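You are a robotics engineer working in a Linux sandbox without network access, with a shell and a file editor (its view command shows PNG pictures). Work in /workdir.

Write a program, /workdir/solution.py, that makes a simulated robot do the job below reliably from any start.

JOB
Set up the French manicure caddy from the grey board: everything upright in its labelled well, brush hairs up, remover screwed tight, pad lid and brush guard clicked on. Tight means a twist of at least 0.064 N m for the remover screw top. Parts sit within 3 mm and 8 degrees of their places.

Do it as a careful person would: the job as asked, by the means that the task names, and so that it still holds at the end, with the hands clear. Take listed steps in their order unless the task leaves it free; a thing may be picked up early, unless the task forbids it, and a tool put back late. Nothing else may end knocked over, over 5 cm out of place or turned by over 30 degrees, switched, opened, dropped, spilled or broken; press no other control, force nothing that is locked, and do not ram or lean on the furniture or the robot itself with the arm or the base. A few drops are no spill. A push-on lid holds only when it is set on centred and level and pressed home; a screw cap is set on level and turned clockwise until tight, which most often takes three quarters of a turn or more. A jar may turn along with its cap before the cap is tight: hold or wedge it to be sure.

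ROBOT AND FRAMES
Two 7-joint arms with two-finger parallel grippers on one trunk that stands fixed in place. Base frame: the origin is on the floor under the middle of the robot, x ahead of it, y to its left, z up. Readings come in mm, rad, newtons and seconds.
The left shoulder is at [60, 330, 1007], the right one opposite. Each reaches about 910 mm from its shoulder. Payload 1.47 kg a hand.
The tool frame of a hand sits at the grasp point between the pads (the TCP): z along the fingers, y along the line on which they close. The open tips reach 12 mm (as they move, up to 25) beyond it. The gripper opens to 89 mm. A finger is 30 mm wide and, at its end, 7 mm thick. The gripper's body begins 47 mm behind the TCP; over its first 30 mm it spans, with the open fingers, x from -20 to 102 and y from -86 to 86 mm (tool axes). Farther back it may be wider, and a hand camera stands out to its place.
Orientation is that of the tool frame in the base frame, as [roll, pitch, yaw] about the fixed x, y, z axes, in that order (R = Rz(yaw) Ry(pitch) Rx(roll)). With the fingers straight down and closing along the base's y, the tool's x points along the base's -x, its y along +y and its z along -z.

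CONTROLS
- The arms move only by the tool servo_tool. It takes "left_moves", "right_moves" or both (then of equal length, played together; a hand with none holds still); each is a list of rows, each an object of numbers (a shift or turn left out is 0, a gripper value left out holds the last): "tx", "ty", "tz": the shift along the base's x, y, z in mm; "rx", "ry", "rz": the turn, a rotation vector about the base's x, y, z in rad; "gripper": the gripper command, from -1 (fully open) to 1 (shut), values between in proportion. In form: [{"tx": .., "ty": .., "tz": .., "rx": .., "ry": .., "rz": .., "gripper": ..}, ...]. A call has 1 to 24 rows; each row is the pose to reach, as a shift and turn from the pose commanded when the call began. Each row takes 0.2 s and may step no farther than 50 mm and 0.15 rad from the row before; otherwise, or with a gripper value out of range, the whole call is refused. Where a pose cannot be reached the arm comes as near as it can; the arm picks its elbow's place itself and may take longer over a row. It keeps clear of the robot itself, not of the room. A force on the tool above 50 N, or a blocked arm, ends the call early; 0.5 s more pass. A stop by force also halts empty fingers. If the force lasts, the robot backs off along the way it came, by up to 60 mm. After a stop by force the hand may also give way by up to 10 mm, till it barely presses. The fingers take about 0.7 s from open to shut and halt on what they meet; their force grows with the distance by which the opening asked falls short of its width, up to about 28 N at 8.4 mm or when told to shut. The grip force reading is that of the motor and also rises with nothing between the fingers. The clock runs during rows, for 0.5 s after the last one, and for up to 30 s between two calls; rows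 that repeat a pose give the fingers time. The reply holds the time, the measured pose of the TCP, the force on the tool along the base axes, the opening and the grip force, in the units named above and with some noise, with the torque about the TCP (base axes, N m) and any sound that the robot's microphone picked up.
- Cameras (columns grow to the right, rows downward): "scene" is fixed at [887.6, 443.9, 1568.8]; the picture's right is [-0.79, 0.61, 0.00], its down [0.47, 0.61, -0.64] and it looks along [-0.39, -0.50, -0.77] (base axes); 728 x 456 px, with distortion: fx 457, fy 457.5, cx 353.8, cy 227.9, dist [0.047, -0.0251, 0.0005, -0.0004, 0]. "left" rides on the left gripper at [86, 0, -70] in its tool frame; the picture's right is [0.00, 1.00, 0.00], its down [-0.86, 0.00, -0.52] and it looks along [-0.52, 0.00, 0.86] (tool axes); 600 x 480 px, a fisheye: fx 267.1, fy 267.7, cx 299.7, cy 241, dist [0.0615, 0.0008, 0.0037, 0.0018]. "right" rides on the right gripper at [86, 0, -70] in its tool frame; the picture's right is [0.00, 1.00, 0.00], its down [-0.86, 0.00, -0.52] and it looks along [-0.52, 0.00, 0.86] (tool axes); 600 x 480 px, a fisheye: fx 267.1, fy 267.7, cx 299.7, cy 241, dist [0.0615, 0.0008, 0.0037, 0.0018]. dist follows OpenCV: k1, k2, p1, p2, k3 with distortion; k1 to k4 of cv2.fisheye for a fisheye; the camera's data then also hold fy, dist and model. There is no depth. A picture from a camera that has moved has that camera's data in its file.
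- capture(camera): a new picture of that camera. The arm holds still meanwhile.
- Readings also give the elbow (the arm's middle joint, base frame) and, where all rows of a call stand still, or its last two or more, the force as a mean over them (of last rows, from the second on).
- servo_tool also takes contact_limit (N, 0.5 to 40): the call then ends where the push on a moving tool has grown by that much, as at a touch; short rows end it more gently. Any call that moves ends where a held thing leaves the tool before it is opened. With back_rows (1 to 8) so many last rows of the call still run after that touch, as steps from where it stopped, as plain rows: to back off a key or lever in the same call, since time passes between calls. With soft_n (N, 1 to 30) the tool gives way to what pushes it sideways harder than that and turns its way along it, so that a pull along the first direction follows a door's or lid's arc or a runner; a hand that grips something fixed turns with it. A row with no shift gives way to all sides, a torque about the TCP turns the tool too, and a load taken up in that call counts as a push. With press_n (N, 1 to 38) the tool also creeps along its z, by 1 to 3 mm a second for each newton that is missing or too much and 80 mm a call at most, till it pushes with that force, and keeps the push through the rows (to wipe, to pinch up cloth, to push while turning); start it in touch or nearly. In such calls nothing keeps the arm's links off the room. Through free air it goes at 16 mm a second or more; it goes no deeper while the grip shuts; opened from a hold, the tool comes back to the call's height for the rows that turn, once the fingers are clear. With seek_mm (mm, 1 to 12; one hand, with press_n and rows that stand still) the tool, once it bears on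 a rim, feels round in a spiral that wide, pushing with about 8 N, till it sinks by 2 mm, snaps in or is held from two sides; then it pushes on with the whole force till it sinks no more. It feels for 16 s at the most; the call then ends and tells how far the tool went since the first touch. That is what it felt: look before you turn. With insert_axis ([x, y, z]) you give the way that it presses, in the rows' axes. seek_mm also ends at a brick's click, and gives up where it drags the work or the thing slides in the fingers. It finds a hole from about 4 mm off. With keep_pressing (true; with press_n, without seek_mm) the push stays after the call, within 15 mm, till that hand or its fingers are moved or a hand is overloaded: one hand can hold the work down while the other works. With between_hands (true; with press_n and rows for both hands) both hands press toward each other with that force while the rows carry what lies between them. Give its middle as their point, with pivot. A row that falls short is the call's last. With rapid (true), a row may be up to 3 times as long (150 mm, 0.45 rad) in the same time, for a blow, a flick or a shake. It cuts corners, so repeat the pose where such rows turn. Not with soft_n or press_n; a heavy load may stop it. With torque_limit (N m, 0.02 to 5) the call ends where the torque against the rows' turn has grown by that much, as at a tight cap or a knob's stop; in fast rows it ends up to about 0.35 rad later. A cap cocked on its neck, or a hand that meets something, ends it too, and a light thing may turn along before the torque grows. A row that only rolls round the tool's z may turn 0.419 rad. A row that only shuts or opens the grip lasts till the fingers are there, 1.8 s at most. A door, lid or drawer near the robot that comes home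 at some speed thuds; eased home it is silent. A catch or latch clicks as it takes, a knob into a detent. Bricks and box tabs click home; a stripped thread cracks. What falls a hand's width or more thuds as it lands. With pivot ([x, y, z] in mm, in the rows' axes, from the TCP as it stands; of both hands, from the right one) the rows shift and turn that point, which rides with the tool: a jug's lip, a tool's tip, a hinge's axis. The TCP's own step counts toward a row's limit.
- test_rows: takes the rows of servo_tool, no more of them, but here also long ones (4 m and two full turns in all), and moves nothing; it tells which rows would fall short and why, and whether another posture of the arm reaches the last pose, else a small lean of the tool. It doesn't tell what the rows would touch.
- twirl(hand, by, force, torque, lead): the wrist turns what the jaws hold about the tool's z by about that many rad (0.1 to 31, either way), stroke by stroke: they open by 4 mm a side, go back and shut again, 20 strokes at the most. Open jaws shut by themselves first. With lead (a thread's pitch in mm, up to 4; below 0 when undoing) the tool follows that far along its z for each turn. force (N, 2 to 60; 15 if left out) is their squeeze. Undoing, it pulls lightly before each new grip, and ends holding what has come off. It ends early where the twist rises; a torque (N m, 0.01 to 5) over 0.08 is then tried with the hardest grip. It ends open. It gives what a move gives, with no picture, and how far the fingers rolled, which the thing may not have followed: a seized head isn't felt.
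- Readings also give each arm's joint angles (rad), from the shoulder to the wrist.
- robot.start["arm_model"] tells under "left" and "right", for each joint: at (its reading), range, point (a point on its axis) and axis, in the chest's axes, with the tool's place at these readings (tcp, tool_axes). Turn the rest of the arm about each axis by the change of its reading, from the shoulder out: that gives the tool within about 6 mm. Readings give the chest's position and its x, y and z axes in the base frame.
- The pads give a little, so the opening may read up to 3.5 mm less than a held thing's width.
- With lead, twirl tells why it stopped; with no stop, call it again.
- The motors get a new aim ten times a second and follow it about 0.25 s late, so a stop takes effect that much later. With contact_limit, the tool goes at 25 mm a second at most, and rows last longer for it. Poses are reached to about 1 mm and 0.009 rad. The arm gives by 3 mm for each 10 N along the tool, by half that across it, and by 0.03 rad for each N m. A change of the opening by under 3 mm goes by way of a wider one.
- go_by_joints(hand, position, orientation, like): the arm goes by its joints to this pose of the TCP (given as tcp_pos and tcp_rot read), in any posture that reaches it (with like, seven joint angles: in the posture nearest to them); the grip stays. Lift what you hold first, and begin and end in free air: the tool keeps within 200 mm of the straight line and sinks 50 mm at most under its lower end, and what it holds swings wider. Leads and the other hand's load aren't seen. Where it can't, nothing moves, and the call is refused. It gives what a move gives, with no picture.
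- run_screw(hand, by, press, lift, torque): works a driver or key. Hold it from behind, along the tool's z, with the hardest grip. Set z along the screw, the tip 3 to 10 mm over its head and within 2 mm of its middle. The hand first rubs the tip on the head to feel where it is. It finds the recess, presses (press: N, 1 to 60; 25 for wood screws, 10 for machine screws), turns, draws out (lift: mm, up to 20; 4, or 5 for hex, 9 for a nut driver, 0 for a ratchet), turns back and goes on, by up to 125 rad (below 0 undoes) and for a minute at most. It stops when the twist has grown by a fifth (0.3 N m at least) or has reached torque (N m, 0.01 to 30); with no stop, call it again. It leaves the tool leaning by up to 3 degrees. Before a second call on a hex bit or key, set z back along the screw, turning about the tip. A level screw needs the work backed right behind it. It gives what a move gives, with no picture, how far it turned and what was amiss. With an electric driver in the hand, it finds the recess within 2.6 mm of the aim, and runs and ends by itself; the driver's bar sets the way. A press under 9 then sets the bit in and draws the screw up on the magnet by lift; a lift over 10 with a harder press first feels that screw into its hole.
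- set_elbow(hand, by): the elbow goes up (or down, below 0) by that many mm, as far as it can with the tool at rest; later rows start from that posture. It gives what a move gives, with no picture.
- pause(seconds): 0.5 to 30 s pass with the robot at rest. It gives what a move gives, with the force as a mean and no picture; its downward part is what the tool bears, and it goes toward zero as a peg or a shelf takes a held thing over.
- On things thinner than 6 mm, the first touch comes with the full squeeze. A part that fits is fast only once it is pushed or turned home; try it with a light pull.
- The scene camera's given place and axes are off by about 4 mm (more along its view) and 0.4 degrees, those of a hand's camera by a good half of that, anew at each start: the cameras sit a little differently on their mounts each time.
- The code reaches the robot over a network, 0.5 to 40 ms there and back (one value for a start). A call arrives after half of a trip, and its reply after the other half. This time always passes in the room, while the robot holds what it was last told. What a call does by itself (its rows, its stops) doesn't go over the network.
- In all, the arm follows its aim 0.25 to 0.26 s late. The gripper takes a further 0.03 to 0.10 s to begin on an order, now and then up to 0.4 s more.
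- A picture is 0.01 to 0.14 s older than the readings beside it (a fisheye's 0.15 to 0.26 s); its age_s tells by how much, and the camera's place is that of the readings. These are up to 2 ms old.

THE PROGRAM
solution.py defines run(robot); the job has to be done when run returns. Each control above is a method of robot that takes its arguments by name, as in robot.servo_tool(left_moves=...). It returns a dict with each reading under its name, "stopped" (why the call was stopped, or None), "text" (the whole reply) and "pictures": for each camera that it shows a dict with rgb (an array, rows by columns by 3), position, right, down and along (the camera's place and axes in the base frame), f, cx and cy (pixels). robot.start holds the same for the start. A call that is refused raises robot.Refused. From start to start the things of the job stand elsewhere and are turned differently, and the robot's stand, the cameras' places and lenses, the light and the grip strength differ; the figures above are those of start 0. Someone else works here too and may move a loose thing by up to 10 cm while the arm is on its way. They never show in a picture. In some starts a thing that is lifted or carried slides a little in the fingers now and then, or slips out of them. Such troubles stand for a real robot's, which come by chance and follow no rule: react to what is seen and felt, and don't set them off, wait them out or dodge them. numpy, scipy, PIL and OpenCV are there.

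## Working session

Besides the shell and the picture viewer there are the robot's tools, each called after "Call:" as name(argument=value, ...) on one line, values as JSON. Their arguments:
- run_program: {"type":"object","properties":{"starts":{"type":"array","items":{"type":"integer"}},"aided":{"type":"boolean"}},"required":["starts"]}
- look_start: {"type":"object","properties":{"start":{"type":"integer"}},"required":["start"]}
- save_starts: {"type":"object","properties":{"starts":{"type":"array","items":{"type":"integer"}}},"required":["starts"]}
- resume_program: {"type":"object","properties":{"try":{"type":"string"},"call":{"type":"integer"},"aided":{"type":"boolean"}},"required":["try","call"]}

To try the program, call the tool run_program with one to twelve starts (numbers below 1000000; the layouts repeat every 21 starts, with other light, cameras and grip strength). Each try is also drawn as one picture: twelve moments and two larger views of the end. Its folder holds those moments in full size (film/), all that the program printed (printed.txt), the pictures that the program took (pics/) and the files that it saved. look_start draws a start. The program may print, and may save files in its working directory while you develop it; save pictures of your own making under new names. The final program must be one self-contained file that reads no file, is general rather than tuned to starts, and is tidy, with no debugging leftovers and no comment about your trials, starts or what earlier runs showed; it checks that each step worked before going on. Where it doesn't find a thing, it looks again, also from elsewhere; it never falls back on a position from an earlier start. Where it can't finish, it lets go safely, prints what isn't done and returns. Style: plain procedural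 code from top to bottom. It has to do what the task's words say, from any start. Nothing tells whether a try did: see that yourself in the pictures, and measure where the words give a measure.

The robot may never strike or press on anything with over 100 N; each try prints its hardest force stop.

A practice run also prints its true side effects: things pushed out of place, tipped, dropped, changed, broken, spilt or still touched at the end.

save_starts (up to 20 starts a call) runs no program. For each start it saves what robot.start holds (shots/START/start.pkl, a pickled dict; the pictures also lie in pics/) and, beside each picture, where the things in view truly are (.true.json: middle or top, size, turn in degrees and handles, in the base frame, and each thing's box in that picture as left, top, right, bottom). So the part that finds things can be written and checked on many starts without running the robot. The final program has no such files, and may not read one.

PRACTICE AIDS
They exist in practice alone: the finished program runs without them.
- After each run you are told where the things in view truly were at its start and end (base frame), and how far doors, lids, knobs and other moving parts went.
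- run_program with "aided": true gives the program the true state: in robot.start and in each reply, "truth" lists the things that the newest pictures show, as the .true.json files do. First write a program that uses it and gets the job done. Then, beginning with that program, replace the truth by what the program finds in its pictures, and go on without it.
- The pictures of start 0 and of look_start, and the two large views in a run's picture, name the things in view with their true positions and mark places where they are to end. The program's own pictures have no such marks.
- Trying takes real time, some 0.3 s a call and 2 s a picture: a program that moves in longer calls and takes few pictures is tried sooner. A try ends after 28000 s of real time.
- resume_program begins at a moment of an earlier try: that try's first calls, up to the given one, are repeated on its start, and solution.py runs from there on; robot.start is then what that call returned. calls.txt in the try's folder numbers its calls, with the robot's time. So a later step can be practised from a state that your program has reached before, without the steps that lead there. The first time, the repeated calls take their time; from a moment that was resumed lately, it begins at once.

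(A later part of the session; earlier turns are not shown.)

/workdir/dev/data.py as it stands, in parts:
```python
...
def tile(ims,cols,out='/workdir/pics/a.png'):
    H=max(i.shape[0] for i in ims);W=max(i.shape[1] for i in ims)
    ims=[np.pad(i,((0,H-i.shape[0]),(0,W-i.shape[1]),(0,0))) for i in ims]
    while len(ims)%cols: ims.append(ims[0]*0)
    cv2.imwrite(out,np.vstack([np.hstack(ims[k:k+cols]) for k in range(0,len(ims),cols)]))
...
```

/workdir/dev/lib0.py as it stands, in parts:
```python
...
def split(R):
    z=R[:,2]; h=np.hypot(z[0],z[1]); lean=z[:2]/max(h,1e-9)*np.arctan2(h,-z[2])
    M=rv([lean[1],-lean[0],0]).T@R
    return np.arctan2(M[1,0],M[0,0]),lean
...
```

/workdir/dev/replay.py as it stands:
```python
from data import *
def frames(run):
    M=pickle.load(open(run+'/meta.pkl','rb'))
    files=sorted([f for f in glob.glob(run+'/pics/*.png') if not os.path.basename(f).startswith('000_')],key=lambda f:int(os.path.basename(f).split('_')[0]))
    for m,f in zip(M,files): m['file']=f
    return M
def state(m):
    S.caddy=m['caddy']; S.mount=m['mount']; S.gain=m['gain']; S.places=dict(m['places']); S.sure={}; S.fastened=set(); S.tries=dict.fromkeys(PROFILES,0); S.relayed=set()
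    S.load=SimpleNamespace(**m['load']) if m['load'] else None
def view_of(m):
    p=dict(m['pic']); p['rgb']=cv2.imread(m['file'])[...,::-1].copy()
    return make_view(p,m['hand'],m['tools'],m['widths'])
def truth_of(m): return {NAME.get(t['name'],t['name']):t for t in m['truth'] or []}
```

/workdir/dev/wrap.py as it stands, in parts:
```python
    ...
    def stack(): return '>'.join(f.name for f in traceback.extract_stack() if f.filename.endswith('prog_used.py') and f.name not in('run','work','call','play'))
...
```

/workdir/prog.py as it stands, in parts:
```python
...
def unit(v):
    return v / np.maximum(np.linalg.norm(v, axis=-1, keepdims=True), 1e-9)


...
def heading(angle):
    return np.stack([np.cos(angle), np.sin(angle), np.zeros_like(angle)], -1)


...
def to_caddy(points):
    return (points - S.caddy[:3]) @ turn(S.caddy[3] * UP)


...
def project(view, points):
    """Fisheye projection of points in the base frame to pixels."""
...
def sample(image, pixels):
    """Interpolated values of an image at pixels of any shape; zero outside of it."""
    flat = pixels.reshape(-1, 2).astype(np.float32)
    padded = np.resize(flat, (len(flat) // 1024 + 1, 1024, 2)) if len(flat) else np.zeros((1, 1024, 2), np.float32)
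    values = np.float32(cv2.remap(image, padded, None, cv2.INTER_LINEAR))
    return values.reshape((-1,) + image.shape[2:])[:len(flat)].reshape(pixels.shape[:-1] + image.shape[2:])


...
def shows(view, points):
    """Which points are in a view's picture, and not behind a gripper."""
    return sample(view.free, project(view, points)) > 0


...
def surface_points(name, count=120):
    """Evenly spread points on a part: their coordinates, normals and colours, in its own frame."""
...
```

```bash
cd /workdir && sed -n 1,80p runs/015_start59/log.txt | cut -c1-250; sed -n 100,126p runs/015_start59/log.txt | cut -c1-250
```

```text
#1 t5 l park>move n22 p[333.0, 373.6, 1044.2] F[-0.4, -0.2, 0.0] Mz0.01 w89.0   q [ 0.02 -0.71 -0.13  2.42 -0.08  1.43 -0.4 ]
#2 t7 l park>move n5 p[329.0, 420.6, 1030.3] F[-0.4, -0.9, 0.3] Mz-0.01 w89.0   q [-0.18 -0.68 -0.11  2.45 -0.07  1.38  0.05]
#3 t12 r park>move n22 p[348.0, -375.8, 1027.8] F[-0.2, -0.2, 0.2] Mz0.02 w88.9   q [ 0.42 -0.73 -0.42  2.43 -0.28  1.4  -0.19]
#4 t13 r park>move n5 p[329.6, -419.6, 1030.4] F[0.4, 0.9, -0.4] Mz0.01 w88.9   q [ 0.21 -0.74 -0.38  2.44 -0.26  1.42  0.26]
#5 t16 l first_survey>find_caddy>move n7 p[433.8, 201.0, 1045.9] F[0.6, -0.5, 0.0] Mz-0.04 w89.0   q [ 0.03 -0.7   0.34  2.6   0.06  0.7   0.31]
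#6 t18 l first_survey>find_caddy>look n1 p[433.4, 199.5, 1046.0] F[0.5, 0.2, 0.6] Mz-0.01 w89.0   q [ 0.03 -0.7   0.35  2.59  0.06  0.7   0.32]
#7 capture left first_survey>find_caddy>look>capture
#8 t20 r first_survey>find_caddy>move n7 p[434.6, -199.1, 1044.4] F[0.7, -1.3, -0.2] Mz-0.03 w88.9   q [ 0.38 -0.65  0.04  2.59 -0.28  0.72  0.58]
#9 t20 r first_survey>find_caddy>look n1 p[434.7, -199.6, 1044.8] F[0.2, -0.4, -0.4] Mz0.01 w88.9   q [ 0.37 -0.66  0.04  2.59 -0.28  0.72  0.58]
#10 capture right first_survey>find_caddy>look>capture
#11 t27 l first_survey>park>travel n7 p[328.9, 420.1, 1030.9] F[0.1, -0.4, -0.5] Mz-0.01 w89.0   q [-0.18 -0.69 -0.11  2.45 -0.07  1.38  0.04]
#12 t29 r first_survey>caddy_views>views_from>travel n7 p[541.3, 36.8, 925.1] F[-0.2, 0.1, -0.2] Mz0.00 w88.9   q [ 0.4   0.24  0.29  2.05 -0.68  0.42  0.93]
#13 t31 r first_survey>caddy_views>views_from>look n1 p[540.8, 37.8, 925.0] F[0.4, 0.3, 0.3] Mz-0.02 w88.9   q [ 0.4   0.24  0.29  2.05 -0.68  0.42  0.94]
#14 capture right first_survey>caddy_views>views_from>look>capture
#15 t33 r first_survey>caddy_views>views_from>travel n6 p[502.2, 53.2, 904.0] F[0.7, -0.4, 0.0] Mz-0.06 w88.9   q [ 0.55  0.23  0.14  2.11 -2.52  0.18  2.56]
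#16 t34 r first_survey>caddy_views>views_from>look n1 p[502.3, 52.9, 903.9] F[0.7, -0.6, -0.2] Mz-0.01 w88.9   q [ 0.55  0.23  0.13  2.11 -2.51  0.18  2.56]
#17 capture right first_survey>caddy_views>views_from>look>capture
#18 t37 r first_survey>side_views>views_from>travel n11 p[589.4, -381.5, 936.4] F[0.4, 1.0, -0.9] Mz0.02 w88.9   q [ 0.29  0.75 -0.77  1.21 -2.57 -1.23  2.68]
#19 t37 r first_survey>side_views>views_from>look n1 p[589.2, -381.9, 936.1] F[0.8, -0.1, -0.2] Mz0.01 w88.9   q [ 0.29  0.75 -0.77  1.22 -2.57 -1.23  2.68]
#20 capture right first_survey>side_views>views_from>look>capture
#21 t39 r first_survey>side_views>park>move n5 p[589.5, -381.7, 1029.6] F[0.7, 0.5, -0.5] Mz0.02 w88.9   q [ 0.2   0.8  -0.82  0.86 -2.53 -1.52  2.75]
#22 t43 r first_survey>side_views>park n0 p[330.1, -419.9, 1030.0] F[0.4, 0.1, -1.4] Mz0.02 w88.9 {'hand': 'right', 'position': [330.0, -420.0, 1030.0], 'like': [0.206, -0.745, -0.382, 2.436, -0.258, 1.417, 0.258], 'orientation': [3.141592653589793, 
#23 t46 l first_survey>caddy_views>views_from>travel n10 p[538.0, 57.3, 924.6] F[-0.2, 0.4, 0.7] Mz0.02 w89.0   q [ 0.01  0.08  0.51  2.28 -0.62  0.32  0.83]
#24 t47 l first_survey>caddy_views>views_from>look n1 p[539.0, 57.6, 924.7] F[0.2, -0.6, 0.1] Mz0.01 w89.0   q [ 0.    0.08  0.51  2.28 -0.62  0.32  0.83]
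#25 capture left first_survey>caddy_views>views_from>look>capture
#26 t49 l first_survey>caddy_views>views_from>travel n6 p[501.3, 46.6, 904.7] F[-0.1, 0.4, 0.2] Mz-0.03 w89.0   q [ 0.04  0.06  0.51  2.32 -2.68  0.2   2.72]
#27 t49 l first_survey>caddy_views>views_from>look n1 p[501.4, 46.4, 904.9] F[-0.3, -0.3, -0.7] Mz0.02 w89.0   q [ 0.04  0.06  0.51  2.32 -2.67  0.2   2.71]
#28 capture left first_survey>caddy_views>views_from>look>capture
#29 t54 l first_survey>caddy_views>views_from>travel n21 p[646.0, 48.4, 915.1] F[0.4, 0.0, 0.4] Mz0.00 w89.0   q [ 0.06  0.77  0.62  1.21 -0.43  1.3  -1.29]
#30 t55 l first_survey>caddy_views>views_from>look n1 p[645.8, 48.2, 915.0] F[0.3, -0.5, 0.6] Mz0.01 w89.0   q [ 0.06  0.77  0.62  1.21 -0.43  1.29 -1.29]
#31 capture left first_survey>caddy_views>views_from>look>capture
#32 t58 l first_survey>caddy_views>views_from>travel n12 p[645.1, 47.9, 915.1] F[0.5, -0.4, -0.3] Mz0.00 w89.0   q [ 0.22  0.7   0.34  1.23 -0.23  1.25  0.12]
#33 t59 l first_survey>caddy_views>views_from>look n1 p[645.0, 48.0, 914.9] F[-0.3, 0.4, 0.1] Mz0.01 w89.0   q [ 0.22  0.7   0.35  1.23 -0.23  1.25  0.12]
#34 capture left first_survey>caddy_views>views_from>look>capture
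#35 t62 l first_survey>caddy_views>views_from>travel n12 p[645.4, 48.4, 913.7] F[0.4, -0.5, 0.0] Mz0.01 w89.0   q [ 0.38  0.69  0.1   1.22 -0.07  1.24  1.54]
#36 t63 l first_survey>caddy_views>views_from>look n1 p[645.6, 48.2, 914.2] F[-0.4, 0.2, -0.9] Mz-0.01 w89.0   q [ 0.38  0.69  0.1   1.22 -0.07  1.24  1.53]
#37 capture left first_survey>caddy_views>views_from>look>capture
#38 t66 l first_survey>side_views>views_from>travel n10 p[591.4, 198.0, 936.2] F[-0.8, 0.1, -0.4] Mz0.01 w89.0   q [ 0.07  0.19  0.2   1.94 -0.1   0.87  0.32]
#39 t66 l first_survey>side_views>views_from>look n1 p[591.2, 198.0, 936.1] F[0.8, 0.7, -0.1] Mz0.01 w89.0   q [ 0.07  0.19  0.2   1.95 -0.1   0.87  0.32]
#40 capture left first_survey>side_views>views_from>look>capture
#41 t68 l first_survey>side_views>views_from>travel n4 p[591.3, 338.0, 935.2] F[0.2, 0.1, -0.3] Mz-0.03 w89.0   q [-0.11  0.13  0.1   2.02 -0.01  0.84 -0.01]
#42 t68 l first_survey>side_views>views_from>look n1 p[591.7, 338.5, 935.4] F[-0.8, 0.5, 0.4] Mz0.01 w89.0   q [-0.11  0.13  0.09  2.02 -0.01  0.84 -0.01]
#43 capture left first_survey>side_views>views_from>look>capture
#44 t70 l first_survey>side_views>views_from>travel n4 p[592.9, 478.3, 936.8] F[-0.6, -1.3, 0.0] Mz-0.01 w89.0   q [-0.28  0.2  -0.01  1.92  0.06  0.88 -0.32]
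#45 t71 l first_survey>side_views>views_from>look n1 p[592.5, 478.6, 936.5] F[0.6, 0.0, -0.1] Mz0.00 w89.0   q [-0.27  0.2  -0.01  1.92  0.06  0.88 -0.32]
#46 capture left first_survey>side_views>views_from>look>capture
#47 t72 l first_survey>side_views>views_from>travel n4 p[458.9, 448.7, 915.0] F[-0.7, 0.4, -0.1] Mz0.02 w89.0   q [-0.17 -0.36 -0.12  2.77  0.5   0.24 -0.75]
#48 t73 l first_survey>side_views>views_from>look n1 p[459.1, 448.2, 914.0] F[0.1, -0.3, 0.9] Mz0.04 w89.0   q [-0.17 -0.36 -0.11  2.77  0.5   0.24 -0.74]
#49 capture left first_survey>side_views>views_from>look>capture
#50 t74 l first_survey>side_views>views_from>travel n4 p[457.8, 309.5, 914.7] F[0.9, 0.1, 0.7] Mz-0.03 w89.0   q [-0.25 -0.46  0.41  2.85  0.46  0.2  -0.26]
#51 t75 l first_survey>side_views>views_from>look n1 p[458.3, 309.2, 915.0] F[0.0, -0.5, -0.4] Mz0.00 w89.0   q [-0.24 -0.46  0.4   2.85  0.46  0.2  -0.26]
#52 capture left first_survey>side_views>views_from>look>capture
#53 t76 l first_survey>side_views>views_from>travel n4 p[457.8, 169.1, 914.4] F[0.7, 0.2, -0.5] Mz-0.01 w89.0   q [-0.4  -0.46  0.94  2.72  0.34  0.24  0.26]
#54 t77 l first_survey>side_views>views_from>look n1 p[457.8, 169.1, 914.4] F[0.2, -0.1, 0.0] Mz0.01 w89.0   q [-0.4  -0.46  0.93  2.72  0.34  0.24  0.25]
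#55 capture left first_survey>side_views>views_from>look>capture
#56 t79 l first_survey>side_views>park>travel n7 p[329.5, 421.3, 1030.5] F[-0.2, 0.4, 0.4] Mz-0.04 w89.0   q [-0.52 -0.69  0.14  2.45  0.1   1.38 -0.13]
#57 t80 l first_survey>side_views>park n0 p[329.8, 420.3, 1030.0] F[-0.5, 0.9, 0.2] Mz0.02 w89.0 {'hand': 'left', 'position': [330.0, 420.0, 1030.0], 'like': [-0.183, -0.684, -0.106, 2.447, -0.066, 1.377, 0.049], 'orientation': [3.141592653589793, 0.
    search remover 0.83; pad lid 0.77; pad tub 0.39; pink polish 0.75; top coat 0.64; base coat 0.69; white polish 0.79; brush 0.68; screw top 0.86; dip cup 0.74; brush guard 0.00
#58 t96 r seek>side_views>views_from>travel n10 p[591.6, -102.4, 937.9] F[-0.1, 0.7, -0.6] Mz-0.01 w88.9   q [ 0.51  0.29 -0.09  1.8  -0.04  0.92  0.45]
#59 t98 r seek>side_views>views_from>look n1 p[591.5, -102.0, 937.9] F[1.2, -0.2, -0.4] Mz0.01 w88.9   q [ 0.51  0.29 -0.09  1.8  -0.04  0.92  0.45]
#60 capture right seek>side_views>views_from>look>capture
#61 t99 r seek>side_views>views_from>travel n4 p[591.1, -241.0, 938.2] F[0.5, 0.2, 0.7] Mz-0.01 w88.9   q [ 0.34  0.16 -0.17  1.98 -0.    0.86  0.18]
#62 t100 r seek>side_views>views_from>look n1 p[591.2, -241.0, 938.3] F[0.5, 0.2, -0.5] Mz-0.02 w88.9   q [ 0.34  0.16 -0.17  1.98 -0.    0.86  0.18]
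#63 capture right seek>side_views>views_from>look>capture
#64 t102 r seek>side_views>views_from>travel n4 p[591.8, -380.9, 937.4] F[0.1, -0.6, 0.5] Mz0.00 w88.9   q [ 0.16  0.14 -0.27  2.    0.07  0.86 -0.15]
#65 t102 r seek>side_views>views_from>look n1 p[591.9, -381.2, 937.6] F[0.0, -0.4, 0.4] Mz-0.02 w88.9   q [ 0.16  0.14 -0.27  2.    0.07  0.86 -0.14]
#66 capture right seek>side_views>views_from>look>capture
#67 t104 r seek>side_views>views_from>travel n4 p[459.0, -349.5, 915.8] F[-0.8, 0.0, 0.0] Mz-0.01 w88.9   q [ 0.11 -0.44 -0.22  2.86 -0.22  0.18  0.1 ]
#68 t105 r seek>side_views>views_from>look n1 p[458.6, -349.4, 915.5] F[0.3, -0.4, -0.5] Mz-0.02 w88.9   q [ 0.11 -0.44 -0.22  2.85 -0.22  0.19  0.1 ]
#69 capture right seek>side_views>views_from>look>capture
#70 t106 r seek>side_views>views_from>travel n4 p[458.4, -210.7, 915.5] F[0.5, 1.9, 0.1] Mz0.03 w88.9   q [ 0.02 -0.38  0.3   2.77 -0.28  0.23  0.6 ]
#71 t107 r seek>side_views>views_from>look n1 p[458.5, -210.5, 915.6] F[-0.4, 0.9, 0.7] Mz-0.01 w88.9   q [ 0.02 -0.38  0.3   2.78 -0.28  0.23  0.59]
#72 capture right seek>side_views>views_from>look>capture
#73 t109 r seek>side_views>views_from>travel n4 p[459.7, -71.4, 914.5] F[-0.8, -0.9, -0.2] Mz-0.02 w88.9   q [-0.17 -0.17  0.79  2.5  -0.55  0.38  1.13]
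#74 t110 r seek>side_views>views_from>look n1 p[459.5, -69.9, 915.9] F[0.3, 0.1, 0.0] Mz-0.01 w88.9   q [-0.16 -0.17  0.8   2.49 -0.55  0.39  1.13]
#75 capture right seek>side_views>views_from>look>capture
#76 t113 r seek>side_views>park>travel n9 p[330.4, -420.2, 1029.9] F[-0.5, -0.7, -0.5] Mz0.04 w88.9   q [-0.08 -0.69 -0.18  2.44 -0.11  1.38  0.1 ]
    search brush guard 0.10
#77 t120 l seek>side_views>views_from>travel n9 p[592.3, 200.7, 938.6] F[0.8, 0.4, -0.1] Mz0.00 w89.0   q [ 0.06  0.18  0.2   1.94 -0.09  0.87  0.31]
#78 t121 l seek>side_views>views_from>look n1 p[592.6, 199.7, 936.9] F[-0.3, 0.4, -0.6] Mz0.02 w89.0   q [ 0.06  0.19  0.2   1.94 -0.1   0.87  0.31]
#97 t144 r seek>side_views>views_from>travel n13 p[674.4, 8.9, 929.9] F[0.3, -0.1, 0.5] Mz0.02 w88.9   q [ 0.39  0.67  0.22  1.3  -0.35  0.96  0.73]
#98 t146 r seek>side_views>views_from>look n1 p[673.7, 9.8, 928.8] F[0.7, -0.5, 0.7] Mz0.00 w88.9   q [ 0.39  0.67  0.22  1.3  -0.35  0.96  0.73]
#99 capture right seek>side_views>views_from>look>capture
#100 t147 r seek>side_views>views_from>travel n4 p[675.0, -159.6, 928.3] F[0.2, -0.5, -0.1] Mz-0.01 w88.9   q [ 0.11  0.41  0.22  1.71 -0.25  0.76  0.45]
#101 t148 r seek>side_views>views_from>look n1 p[674.9, -158.7, 928.4] F[0.0, 0.5, -0.7] Mz-0.01 w88.9   q [ 0.11  0.41  0.22  1.71 -0.25  0.76  0.45]
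#102 capture right seek>side_views>views_from>look>capture
#103 t150 r seek>side_views>views_from>travel n4 p[675.3, -319.1, 929.3] F[0.2, 0.5, 0.8] Mz-0.01 w88.9   q [-0.15  0.33  0.19  1.83 -0.1   0.7   0.09]
#104 t152 r seek>side_views>views_from>look n1 p[674.8, -320.7, 929.1] F[0.0, -0.1, -0.1] Mz0.01 w88.9   q [-0.15  0.33  0.19  1.83 -0.1   0.69  0.09]
#105 capture right seek>side_views>views_from>look>capture
#106 t154 r seek>side_views>views_from>travel n5 p[552.9, -468.9, 922.2] F[-0.6, -0.3, 0.5] Mz0.00 w88.9   q [-0.4  -0.02  0.11  2.33  0.27  0.46 -0.51]
#107 t154 r seek>side_views>views_from>look n1 p[552.8, -469.2, 922.5] F[0.3, 0.6, 0.2] Mz0.00 w88.9   q [-0.4  -0.02  0.11  2.33  0.26  0.46 -0.51]
#108 capture right seek>side_views>views_from>look>capture
#109 t156 r seek>side_views>views_from>travel n5 p[523.6, -289.6, 920.7] F[-0.2, 1.1, -0.2] Mz0.00 w88.9   q [-0.27 -0.18  0.37  2.52  0.05  0.4   0.07]
#110 t157 r seek>side_views>views_from>look n1 p[524.0, -290.0, 921.0] F[0.2, -0.3, 0.1] Mz-0.01 w88.9   q [-0.27 -0.18  0.37  2.52  0.06  0.4   0.06]
#111 capture right seek>side_views>views_from>look>capture
#112 t158 r seek>side_views>views_from>travel n4 p[524.7, -139.1, 921.9] F[0.5, -0.9, -0.3] Mz0.00 w88.9   q [-0.23 -0.05  0.65  2.35 -0.29  0.48  0.66]
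#113 t159 r seek>side_views>views_from>look n1 p[524.6, -138.9, 922.1] F[0.5, -0.4, 0.7] Mz0.00 w88.9   q [-0.23 -0.05  0.65  2.35 -0.29  0.48  0.66]
#114 capture right seek>side_views>views_from>look>capture
#115 t160 r seek>side_views>views_from>travel n5 p[409.5, 10.5, 915.4] F[-0.3, -0.1, -0.5] Mz-0.04 w88.9   q [-0.21 -0.09  1.09  2.38 -0.67  0.56  1.43]
#116 t161 r seek>side_views>views_from>look n1 p[409.7, 10.7, 915.6] F[0.5, -0.5, 0.3] Mz0.03 w88.9   q [-0.21 -0.09  1.08  2.38 -0.67  0.56  1.42]
#117 capture right seek>side_views>views_from>look>capture
#118 t163 r seek>side_views>views_from>travel n4 p[559.5, 31.2, 914.9] F[0.1, 0.2, 0.4] Mz-0.04 w88.9   q [-0.08  0.48  0.91  1.89 -1.11  0.81  1.45]
#119 t163 r seek>side_views>views_from>look n1 p[559.3, 30.5, 914.3] F[2.0, -0.2, -0.2] Mz0.01 w88.9   q [-0.08  0.48  0.9   1.9  -1.11  0.8   1.45]
#120 capture right seek>side_views>views_from>look>capture
#121 t165 r seek>side_views>park>move n6 p[560.0, 31.1, 1030.1] F[0.0, -0.3, -0.5] Mz0.00 w88.9   q [-0.18  0.34  1.05  1.76 -0.85  0.96  1.21]
#122 t168 r seek>side_views>park n0 p[329.7, -420.1, 1029.7] F[-0.3, 0.3, 0.0] Mz0.00 w88.9 {'hand': 'right', 'position': [330.0, -420.0, 1030.0], 'like': [0.206, -0.745, -0.382, 2.436, -0.258, 1.417, 0.258], 'orientation': [3.141592653589793, 0.0, -
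    search brush guard 0.06
```

```bash
cd /workdir && cat > dev/t17.py <<'E'
from replay import *
run=sys.argv[1]; c=np.array([float(a) for a in sys.argv[2].split(',')]); ns=[int(a) for a in sys.argv[3:]]
ims=[]
for m in frames(run):
    if m['n'] in ns:
        im=cv2.imread(m['file']); state(m); v=view_of(m); u=project(v,c)
        cv2.circle(im,(int(u[0]),int(u[1])),30,(0,255,0),1); cv2.putText(im,str(m['n']),(5,20),0,.7,(0,255,0),2)
        ims.append(im)
tile(ims,min(len(ims),3))
E
OMP_NUM_THREADS=1 PYTHONPATH=dev python3 dev/t17.py runs/015_start59 529,-337,783 60 63 66 69 72 75
```

```text
Traceback (most recent call last):
  File "/workdir/dev/t17.py", line 1, in <module>
    from replay import *
  File "/workdir/dev/replay.py", line 1, in <module>
    from data import *
  File "/workdir/dev/data.py", line 3, in <module>
    import prog; from prog import *
    ^^^^^^^^^^^
  File "/workdir/prog.py", line 11, in <module>
    import cv2
ModuleNotFoundError: No module named 'cv2'
```

View /workdir/pics/a.png

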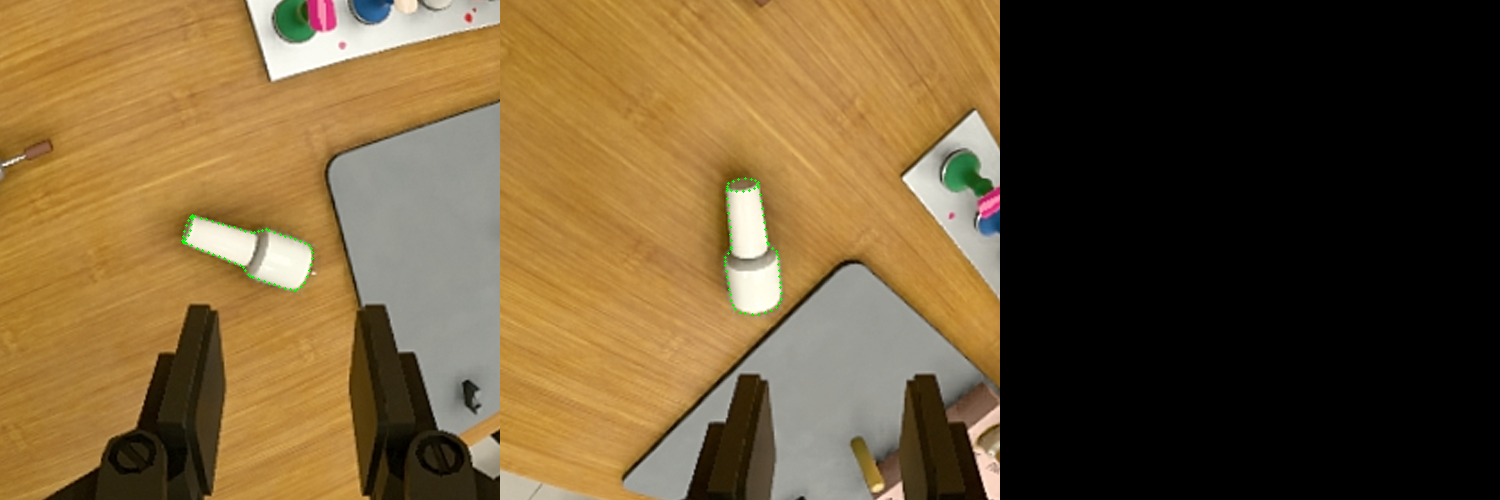

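```bash
cd /workdir && echo $PYTHONPATH; OMP_NUM_THREADS=1 python3 dev/t17.py runs/015_start59 529,-337,783 60 63 66 69 72 75
```

```text
(no output)
```

View /workdir/pics/a.png

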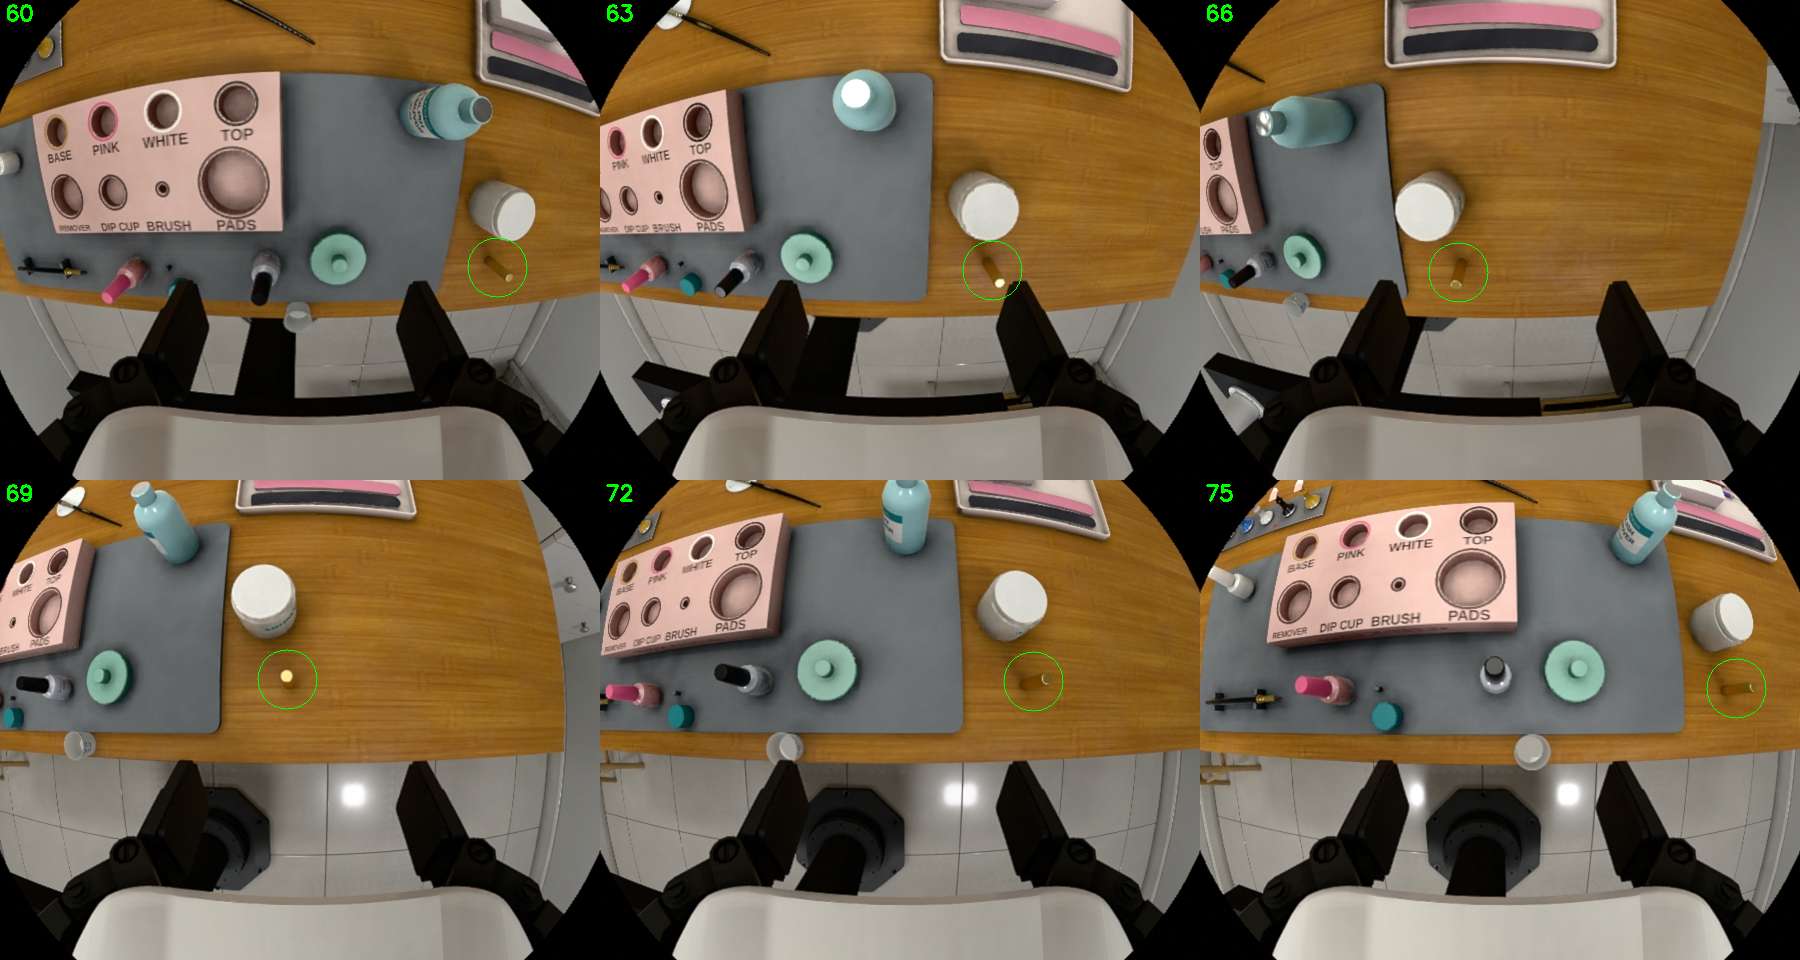

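```bash
cd /workdir && cat > dev/t18.py <<'E'
from replay import *
def hues(view,pts):
    r,g,b=(sample(view.image,project(view,pts))*S.gain[view.hand]).T; l=(r+g+b)/3+15
    return np.stack([np.log(l/115),(r-g)/l,(b-g)/l],1)
for run in sorted(glob.glob('runs/01[345]_start*')):
    if not os.path.exists(run+'/meta.pkl'): continue
    try: M=frames(run)
    except Exception as e: continue
    G=[m for m in M if m['gain']]
    if not G: continue
    ms=[m for m in M if 'side_views' in m['where']][:14]
    side=[];top=[];wood=[];c=None
    for m in ms:
        T=truth_of(m)
        if 'brush guard' not in T: continue
        state(G[0]); v=view_of(m); c=np.array(T['brush guard']['centre']); pl=(c-23*UP,UP)
        if np.linalg.norm(v.eye-c)>330: continue
        p,n,col=surface_points('brush guard',400); w=pl[0]+p
        f=(n*unit(v.eye-w)).sum(1); ok=(f>.5)&shows(v,w)
        h=hues(v,w); side+=list(h[ok&(abs(n[:,2])<.5)]); top+=list(h[ok&(n[:,2]>.5)])
        ring=pl[0]+25*heading(np.arange(20)*.314); wood+=list(hues(v,ring[shows(v,ring)]))
    if len(side)>5: print(run[5:],to_caddy(c).round(),'side',np.median(side,0),np.std(side,0),'top',np.median(top,0) if top else '', 'around',np.median(wood,0))
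E
OMP_NUM_THREADS=1 python3 dev/t18.py
```

```text
013_start42 [-96. 189.  -7.] side [-0.63  0.23 -0.65] [0.13 0.05 0.07] top [ 0.12  0.15 -0.31] around [-0.21 -0.    0.  ]
013_start43 [ -54. -165.   -7.] side [-0.55  0.25 -0.8 ] [0.1  0.04 0.03] top [ 0.17  0.2  -0.39] around [-0.21 -0.01  0.  ]
013_start45 [-159.  145.   -7.] side [-0.75  0.27 -0.77] [0.13 0.04 0.1 ] top [ 0.17  0.2  -0.42] around [-0.18  0.19 -0.29]
013_start46 [ -48. -297.   -7.] side [-0.55  0.25 -0.68] [0.15 0.1  0.1 ] top [ 0.11  0.21 -0.42] around [-0.1  0.  -0. ]
013_start48 [-95. 168.  -7.] side [-0.51  0.22 -0.61] [0.16 0.04 0.1 ] top [ 0.27  0.09 -0.22] around [-0.07 -0.    0.  ]
013_start49 [  43. -292.   -7.] side [-0.49  0.26 -0.65] [0.36 0.13 0.22] top [ 0.17  0.2  -0.41] around [-0.09 -0.01 -0.01]
013_start50 [-74. 185.  -7.] side [-0.57  0.25 -0.74] [0.14 0.03 0.09] top [ 0.39  0.19 -0.37] around [-0.04 -0.   -0.  ]
013_start51 [-37. 181.  -7.] side [-0.52  0.24 -0.65] [0.06 0.03 0.02] top [ 0.26  0.14 -0.31] around [-0.02  0.   -0.  ]
015_start52 [-20. -27. 116.] side [-0.36  0.32 -0.67] [0.16 0.09 0.08] top [ 0.18  0.19 -0.4 ] around [-0.04  0.01 -0.05]
015_start53 [-25. -25. 115.] side [-0.4   0.38 -0.77] [0.16 0.1  0.1 ] top [ 0.04  0.22 -0.47] around [-0.1   0.09 -0.13]
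015_start54 [-188.  118.  -13.] side [-0.56  0.44 -0.75] [0.15 0.12 0.05] top [ 0.02  0.2  -0.43] around [-0.28  0.24 -0.32]
015_start55 [-26. -25. 116.] side [-0.32  0.37 -0.81] [0.19 0.08 0.08] top [ 0.29  0.22 -0.47] around [ 0.    0.02 -0.04]
015_start56 [-26. -25. 116.] side [-0.45  0.3  -0.67] [0.2  0.08 0.08] top [ 0.14  0.15 -0.27] around [-0.08  0.01  0.01]
015_start57 [-26. -25. 116.] side [-0.24  0.36 -0.7 ] [0.12 0.08 0.09] top [ 0.3   0.14 -0.37] around [0.04 0.   0.01]
015_start58 [-26. -25. 116.] side [-0.33  0.4  -0.76] [0.2  0.1  0.07] top [ 0.17  0.23 -0.44] around [ 0.    0.23 -0.08]
015_start59 [-117. -387.  -13.] side [-0.35  0.64 -0.85] [0.13 0.07 0.05] top [ 0.18  0.26 -0.49] around [-0.06  0.5  -0.58]
```

```bash
cd /workdir && OMP_NUM_THREADS=1 python3 dev/t17.py runs/015_start54 627,187,775 356 359 && cat runs/015_start54/printed.txt | head; grep -n "^#362\|^#392\|^#422" -A3 runs/015_start54/log.txt | cut -c1-200; python3 - <<'E'
import sys; sys.path.insert(0,'/workdir/dev')
from replay import *
M=frames('runs/015_start54'); m=[m for m in M if m['n']==359][0]; state(m)
for n,p in S.places.items(): print(n,p)
print(S.caddy)
E
```

```text
Not done: screw top
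real 1523 cpu 84 robot 849 mem 330

470:#362 t518 l carry_out>pick_up>creep>move n6 p[627.7, 186.4, 810.3] F[0.0, 0.5, 0.3] Mz0.03 w44.0 {'contact_limit': 5} stopped in row 5 (left hand): TOUCH q [ 0.42  0.58 -0.2   1.73  0.15  0.85 -0.
471-the screw top was not free to be gripped
472-#363 t522 l recover>park>travel n14 p[329.8, 420.3, 1029.4] F[0.0, -0.3, 0.3] Mz0.01 w44.0   q [ 0.16 -0.73 -0.35  2.44 -0.24  1.41  0.23]
473-#364 t525 l seek>side_views>views_from>travel n9 p[593.5, 150.3, 938.2] F[-0.1, 0.5, 0.0] Mz-0.03 w89.2   q [ 0.45  0.24 -0.11  1.87 -0.04  0.9   0.36]
--
509:#392 t555 l carry_out>pick_up>creep>move n6 p[628.1, 187.0, 810.1] F[0.3, 0.9, 0.9] Mz-0.02 w43.3 {'contact_limit': 5} stopped in row 4 (left hand): TOUCH q [ 0.3   0.57 -0.06  1.72  0.05  0.85  0
510-the screw top was not free to be gripped
511-#393 t559 l recover>park>travel n14 p[328.8, 419.9, 1029.6] F[0.4, -0.6, -0.2] Mz0.01 w43.3   q [ 0.01 -0.71 -0.25  2.44 -0.16  1.39  0.15]
512-#394 t562 l seek>side_views>views_from>travel n9 p[593.8, 150.3, 939.8] F[0.9, -0.1, -0.1] Mz-0.03 w88.9   q [ 0.3   0.23  0.05  1.87 -0.08  0.9   0.39]
--
548:#422 t592 l carry_out>pick_up>creep>move n6 p[627.5, 187.1, 809.9] F[-0.1, 0.8, 0.2] Mz-0.01 w44.0 {'contact_limit': 5} stopped in row 5 (left hand): TOUCH q [ 0.22  0.56  0.03  1.73 -0.02  0.84  
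549-the screw top was not free to be gripped
550-#423 t596 l recover>park>travel n14 p[329.8, 420.3, 1028.9] F[0.2, 0.0, 0.3] Mz-0.03 w44.0   q [-0.08 -0.69 -0.18  2.45 -0.12  1.38  0.11]
551-#424 t598 l seek>side_views>views_from>travel n9 p[590.0, 149.8, 937.5] F[-0.9, -0.5, 0.1] Mz0.01 w88.9   q [ 0.21  0.23  0.14  1.88 -0.1   0.89  0.41]
remover (array([620.66, 100.4 , 780.37]), array([0., 0., 1.]))
pad lid (array([520.09,  67.14, 765.51]), array([-0., -0.,  1.]))
pad tub (array([623.57, -93.48, 779.93]), array([-0., -0.,  1.]))
pink polish (array([690.37,  32.07, 779.81]), array([ 0., -0.,  1.]))
top coat (array([690.02, -98.62, 780.24]), array([ 0., -0.,  1.]))
base coat (array([690.2 ,  98.43, 780.04]), array([ 0., -0.,  1.]))
white polish (array([690.04, -33.72, 780.03]), array([-0.,  0.,  1.]))
brush (array([620.7 , -25.99, 772.39]), array([0., 0., 1.]))
screw top (array([627.03, 187.11, 766.2 ]), array([-0.01, -0.01,  1.  ]))
dip cup (array([621.21,  32.2 , 787.32]), array([-0.,  0.,  1.]))
brush guard (array([458.92, 118.76, 760.01]), array([ 0.01, -0.01,  1.  ]))
[646.85  -0.34 796.04  -0.  ]
```

View /workdir/pics/a.png

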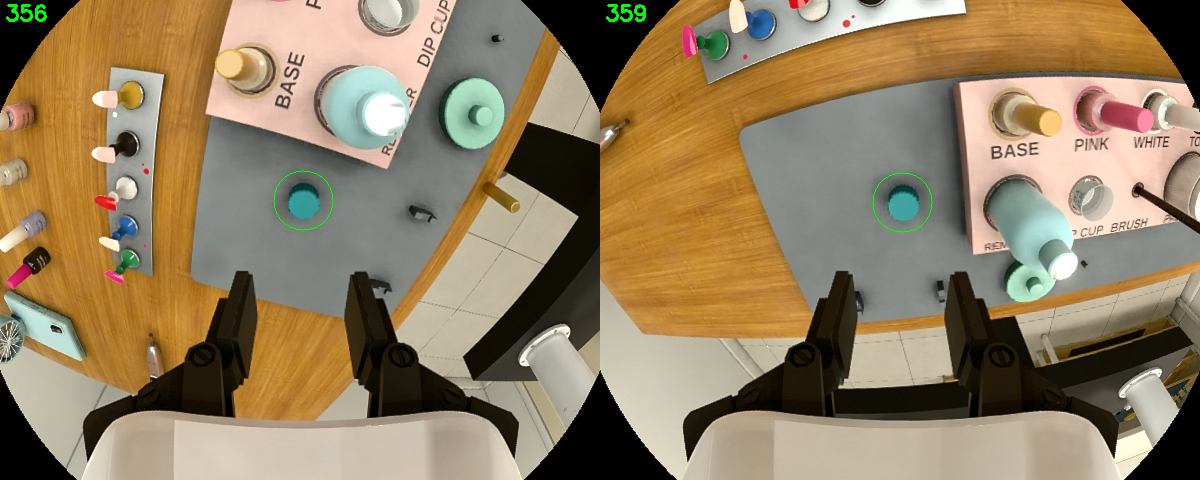

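```bash
cd /workdir && ls dev; for f in t7 t9 t11 t15 t16; do echo "## $f"; cat dev/$f.py; done; cat dev/ed.py
```

```text
__pycache__
ba0.py
build.py
cal0.npy
cam0.py
data.py
ed.py
ev.sh
exp1.py
gm.py
lib0.py
replay.py
showv.py
src_v1
t10.py
t11.py
t12.py
t13.py
t14.py
t15.py
t16.py
t17.py
t18.py
t2.py
t3.py
t4.py
t5.py
t6.py
t7.py
t8.py
t9.py
t_caddy.py
wrap.py
## t7
from data import *
import time
for run in (RUNS if len(sys.argv)<2 else [r for r in RUNS if r[-2:] in sys.argv[1:]]):
    V,T=calibrated(run); pl=true_places(run,V,T); S.gain={}; S.tries=dict.fromkeys(PROFILES,0); S.sure={}; S.places={}
    sv=[v for v in V if v.tag in('cal','survey')]; balance_colours(sv)
    sv=[v for v in V if v.tag=='survey']
    t=time.time(); search(list(PROFILES),sv,WORK_LOW,WORK_HIGH); o=[]
    for n in PROFILES:
        if n not in S.places: o.append('%s MISSING %.2f'%(n,S.sure[n])); continue
        p=S.places[n]; e=np.linalg.norm(p[0]+p[1]*length(n)/2-T[n]['centre']); a=np.degrees(np.arccos(min(1,p[1]@pl[n][1])))
        o.append(('%s %.2f'%(n[:7],S.sure[n]))+(' BAD(%.1f,%.0f)'%(e,a) if e>2.2 or a>4 else ''))
    print(run[-2:],'%.0fs'%(time.time()-t),'; '.join(o),flush=True)
import resource; print(resource.getrusage(0).ru_maxrss/1000)
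## t9
from replay import *
import time
offline_arm()
def show(p,t):
    n=p.name; st=route_of(p); poses=np.vstack([line(a,b,40) for a,b in zip([S.aim[p.hand]]+st[:-2],st[:-1])]); tr,li=foresee(p.hand,poses)
    print('%-12s %.1fs %s cost %.1f final %d pitch %.0f os %.1f w%d'%(n,t,p.hand,p.cost,p.final,np.degrees(np.arcsin(p.hold[1][0])),finger_reach(GRIPS[n][1])-(p.hold[0]+GRIPS[n][0]*p.hold[1])[2],p.width),p.pick[:2].round(),p.pick[3:],p.put[:2].round(),p.put[3:],'q',tr[-1],'wz %.0f'%li[-1][-2,2],flush=True)
if __name__=='__main__':
  for run in sys.argv[1:]:
    m=[m for m in frames(run) if 'pick_up' in m['where']][0]; state(m); S.load=None
    print('---',run[-2:],S.caddy[:2])
    for k in range(20):
        t=time.time(); p=next_plan()
        if not p: break
        if p.cost>.9 or time.time()-t>3: show(p,time.time()-t)
        S.places[p.name]=p.goal; S.tries[p.name]+=1
        if not p.final: S.relayed.add(p.name)
        else: S.fastened.add(p.name)
    print('left',[n for n in PROFILES if not is_home(n)])
## t11
from replay import *
rng=np.random.default_rng(0); R=[]
for run in sys.argv[1:]:
  for m in frames(run):
    if 'pick_up' not in m['where']: continue
    state(m); v=view_of(m); T=truth_of(m)
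    for n in list(S.places):
        if n in WELLS and is_home(n) or np.linalg.norm(middle_of(n)-v.eye)>260: continue
        pl0=S.places[n]
        for fake in (0,1):
            if fake:
                d=rng.uniform(25,70)*heading(rng.uniform(0,7)); f=pl0[0]+d; f[2]+=ground(f[None])[0]-ground(pl0[0][None])[0]; S.places[n]=(f,pl0[1])
            vis=visible(n,v)
            if vis>.5:
                pl,sup=fit_part(n,S.places[n],[v]); b=unclaimed_bins(v,n)
                cm=colour_match(n,(pl[0]+pl[1]*length(n)/2)[None],pl[1][None],[v],[b])[0]
                R.append((fake,n,sup,cm,vis))
        S.places[n]=pl0
for n in PROFILES:
    for fake in (0,1):
        a=np.array([r[2:] for r in R if r[0]==fake and r[1]==n])
        if len(a): print('%-13s fake%d n%d'%(n,fake,len(a)),'sup',np.percentile(a[:,0],[0,10,50,90,100]),'match',np.percentile(a[:,1],[0,10,50,90,100]),'sure',np.percentile(a[:,0]*np.clip(a[:,1],.01,1)**.5,[0,100]))
## t15
from replay import *
def aligned(views):
    fit_caddy(views, np.array([1, 1, 0.5, 0.003]), (3, 2))
    caddy = S.caddy
    for view in views:
        fit_caddy([view], np.array([0.5, 0.5, 0.3, 0.0001]), (2,))
        view.eye, S.caddy = view.eye - (S.caddy - caddy)[:3], caddy
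    return views
if __name__=='__main__':
  for run in sys.argv[1:]:
    M=frames(run)
    for i,m in enumerate(M[:-1]):
        if 'measure_hold' in m['where'] and m['hand']==m['load']['hand']:
            state(m); n=S.load.name; T=truth_of(m)
            if n not in T: continue
            V=aligned([view_of(m)]+([view_of(M[i+1])] if M[i+1]['n']==m['n']+1 else []))
            foot,axis=S.places[n]; tz=T[n]['centre'][2]; bins=[unclaimed_bins(v,n) for v in V]
            o=[]; R=[]
            for slid in (0,5,10,15):
                pl,sup=fit_part(n,(foot-slid*UP,axis),V,np.array([4,4,6]),.12); mid=pl[0]+pl[1]*length(n)/2
                cm=colour_match(n,mid[None],pl[1][None],V,bins)[0]
                o.append('%5.1f s%.2f c%5.2f'%(mid[2]-tz,sup,cm)); R.append((mid[2]-tz,sup,cm))
            R=np.array(R); good=np.abs(R[:,0]-(1.2 if n in STAGES[0] else 0))<3
            margin=R[good,1].max()-R[~good,1].max() if good.any() and (~good).any() else -1
            if margin<.12: print(run[-2:],m['n'],'%-12s'%n,len(V),' | '.join(o))
## t16
from replay import *
from t15 import aligned
R=[]
for run in sys.argv[1:]:
    M=frames(run)
    for i,m in enumerate(M[:-1]):
        if m['where'].endswith('carry_out>capture') and M[i+1]['where']==m['where'] and M[i-1]['where']!=m['where']:
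            state(m); name=M[i-1]['load']['name']; V=aligned([view_of(m),view_of(M[i+1])]); T=truth_of(m)
            for n in PROFILES:
                if n in CLOSURES and not (CLOSURES[n][0] in S.places and is_home(CLOSURES[n][0])): continue
                if n not in T: continue
                goal=goal_of(n); c=goal[0]+goal[1]*length(n)/2; there=np.linalg.norm(c-T[n]['centre'])<4.5 and T[n]['tilt']<5
                if there and n!=name: continue
                keep=dict(S.places); S.places[n]=goal
                vis=max(visible(n,v) for v in V)
                if vis>.35:
                    row=[]
                    for rm in (0,3):
                        prog.RING_MARGIN=rm
                        pl,sup=fit_part(n,goal,V,np.array([4,4,6]),.12); mid=pl[0]+pl[1]*length(n)/2
                        cm=colour_match(n,mid[None],pl[1][None],V,[unclaimed_bins(v,n) for v in V])[0]
                        row+=[sup,cm,np.linalg.norm(pl[0]-goal[0]),np.degrees(np.arccos(min(1,pl[1]@goal[1])))]
                    R.append((n,there,row))
                S.places=keep
for n in PROFILES:
    for there in (1,0):
        a=np.array([r[2] for r in R if r[0]==n and r[1]==there])
        if len(a):
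            f=lambda k:'%.2f %.2f %.2f'%tuple(np.percentile(a[:,k],[0,50,100]))
            print('%-12s %d n%2d'%(n,there,len(a)),'| sup',f(0),'off %.1f tilt %.1f'%(a[:,2].max(),a[:,3].max()),'| ring: sup',f(4),'cm',f(5),'off %.1f tilt %.1f'%(a[:,6].max(),a[:,7].max()))
def edit(p,*pairs):
    s=open(p).read()
    for a,b in pairs:
        assert s.count(a)==1,(p,a,s.count(a)); s=s.replace(a,b)
    open(p,'w').write(s)
def between(p,a,b):
    s=open(p).read(); i=s.index(a); return s[i:s.index(b,i)] if b else s[i:]
```

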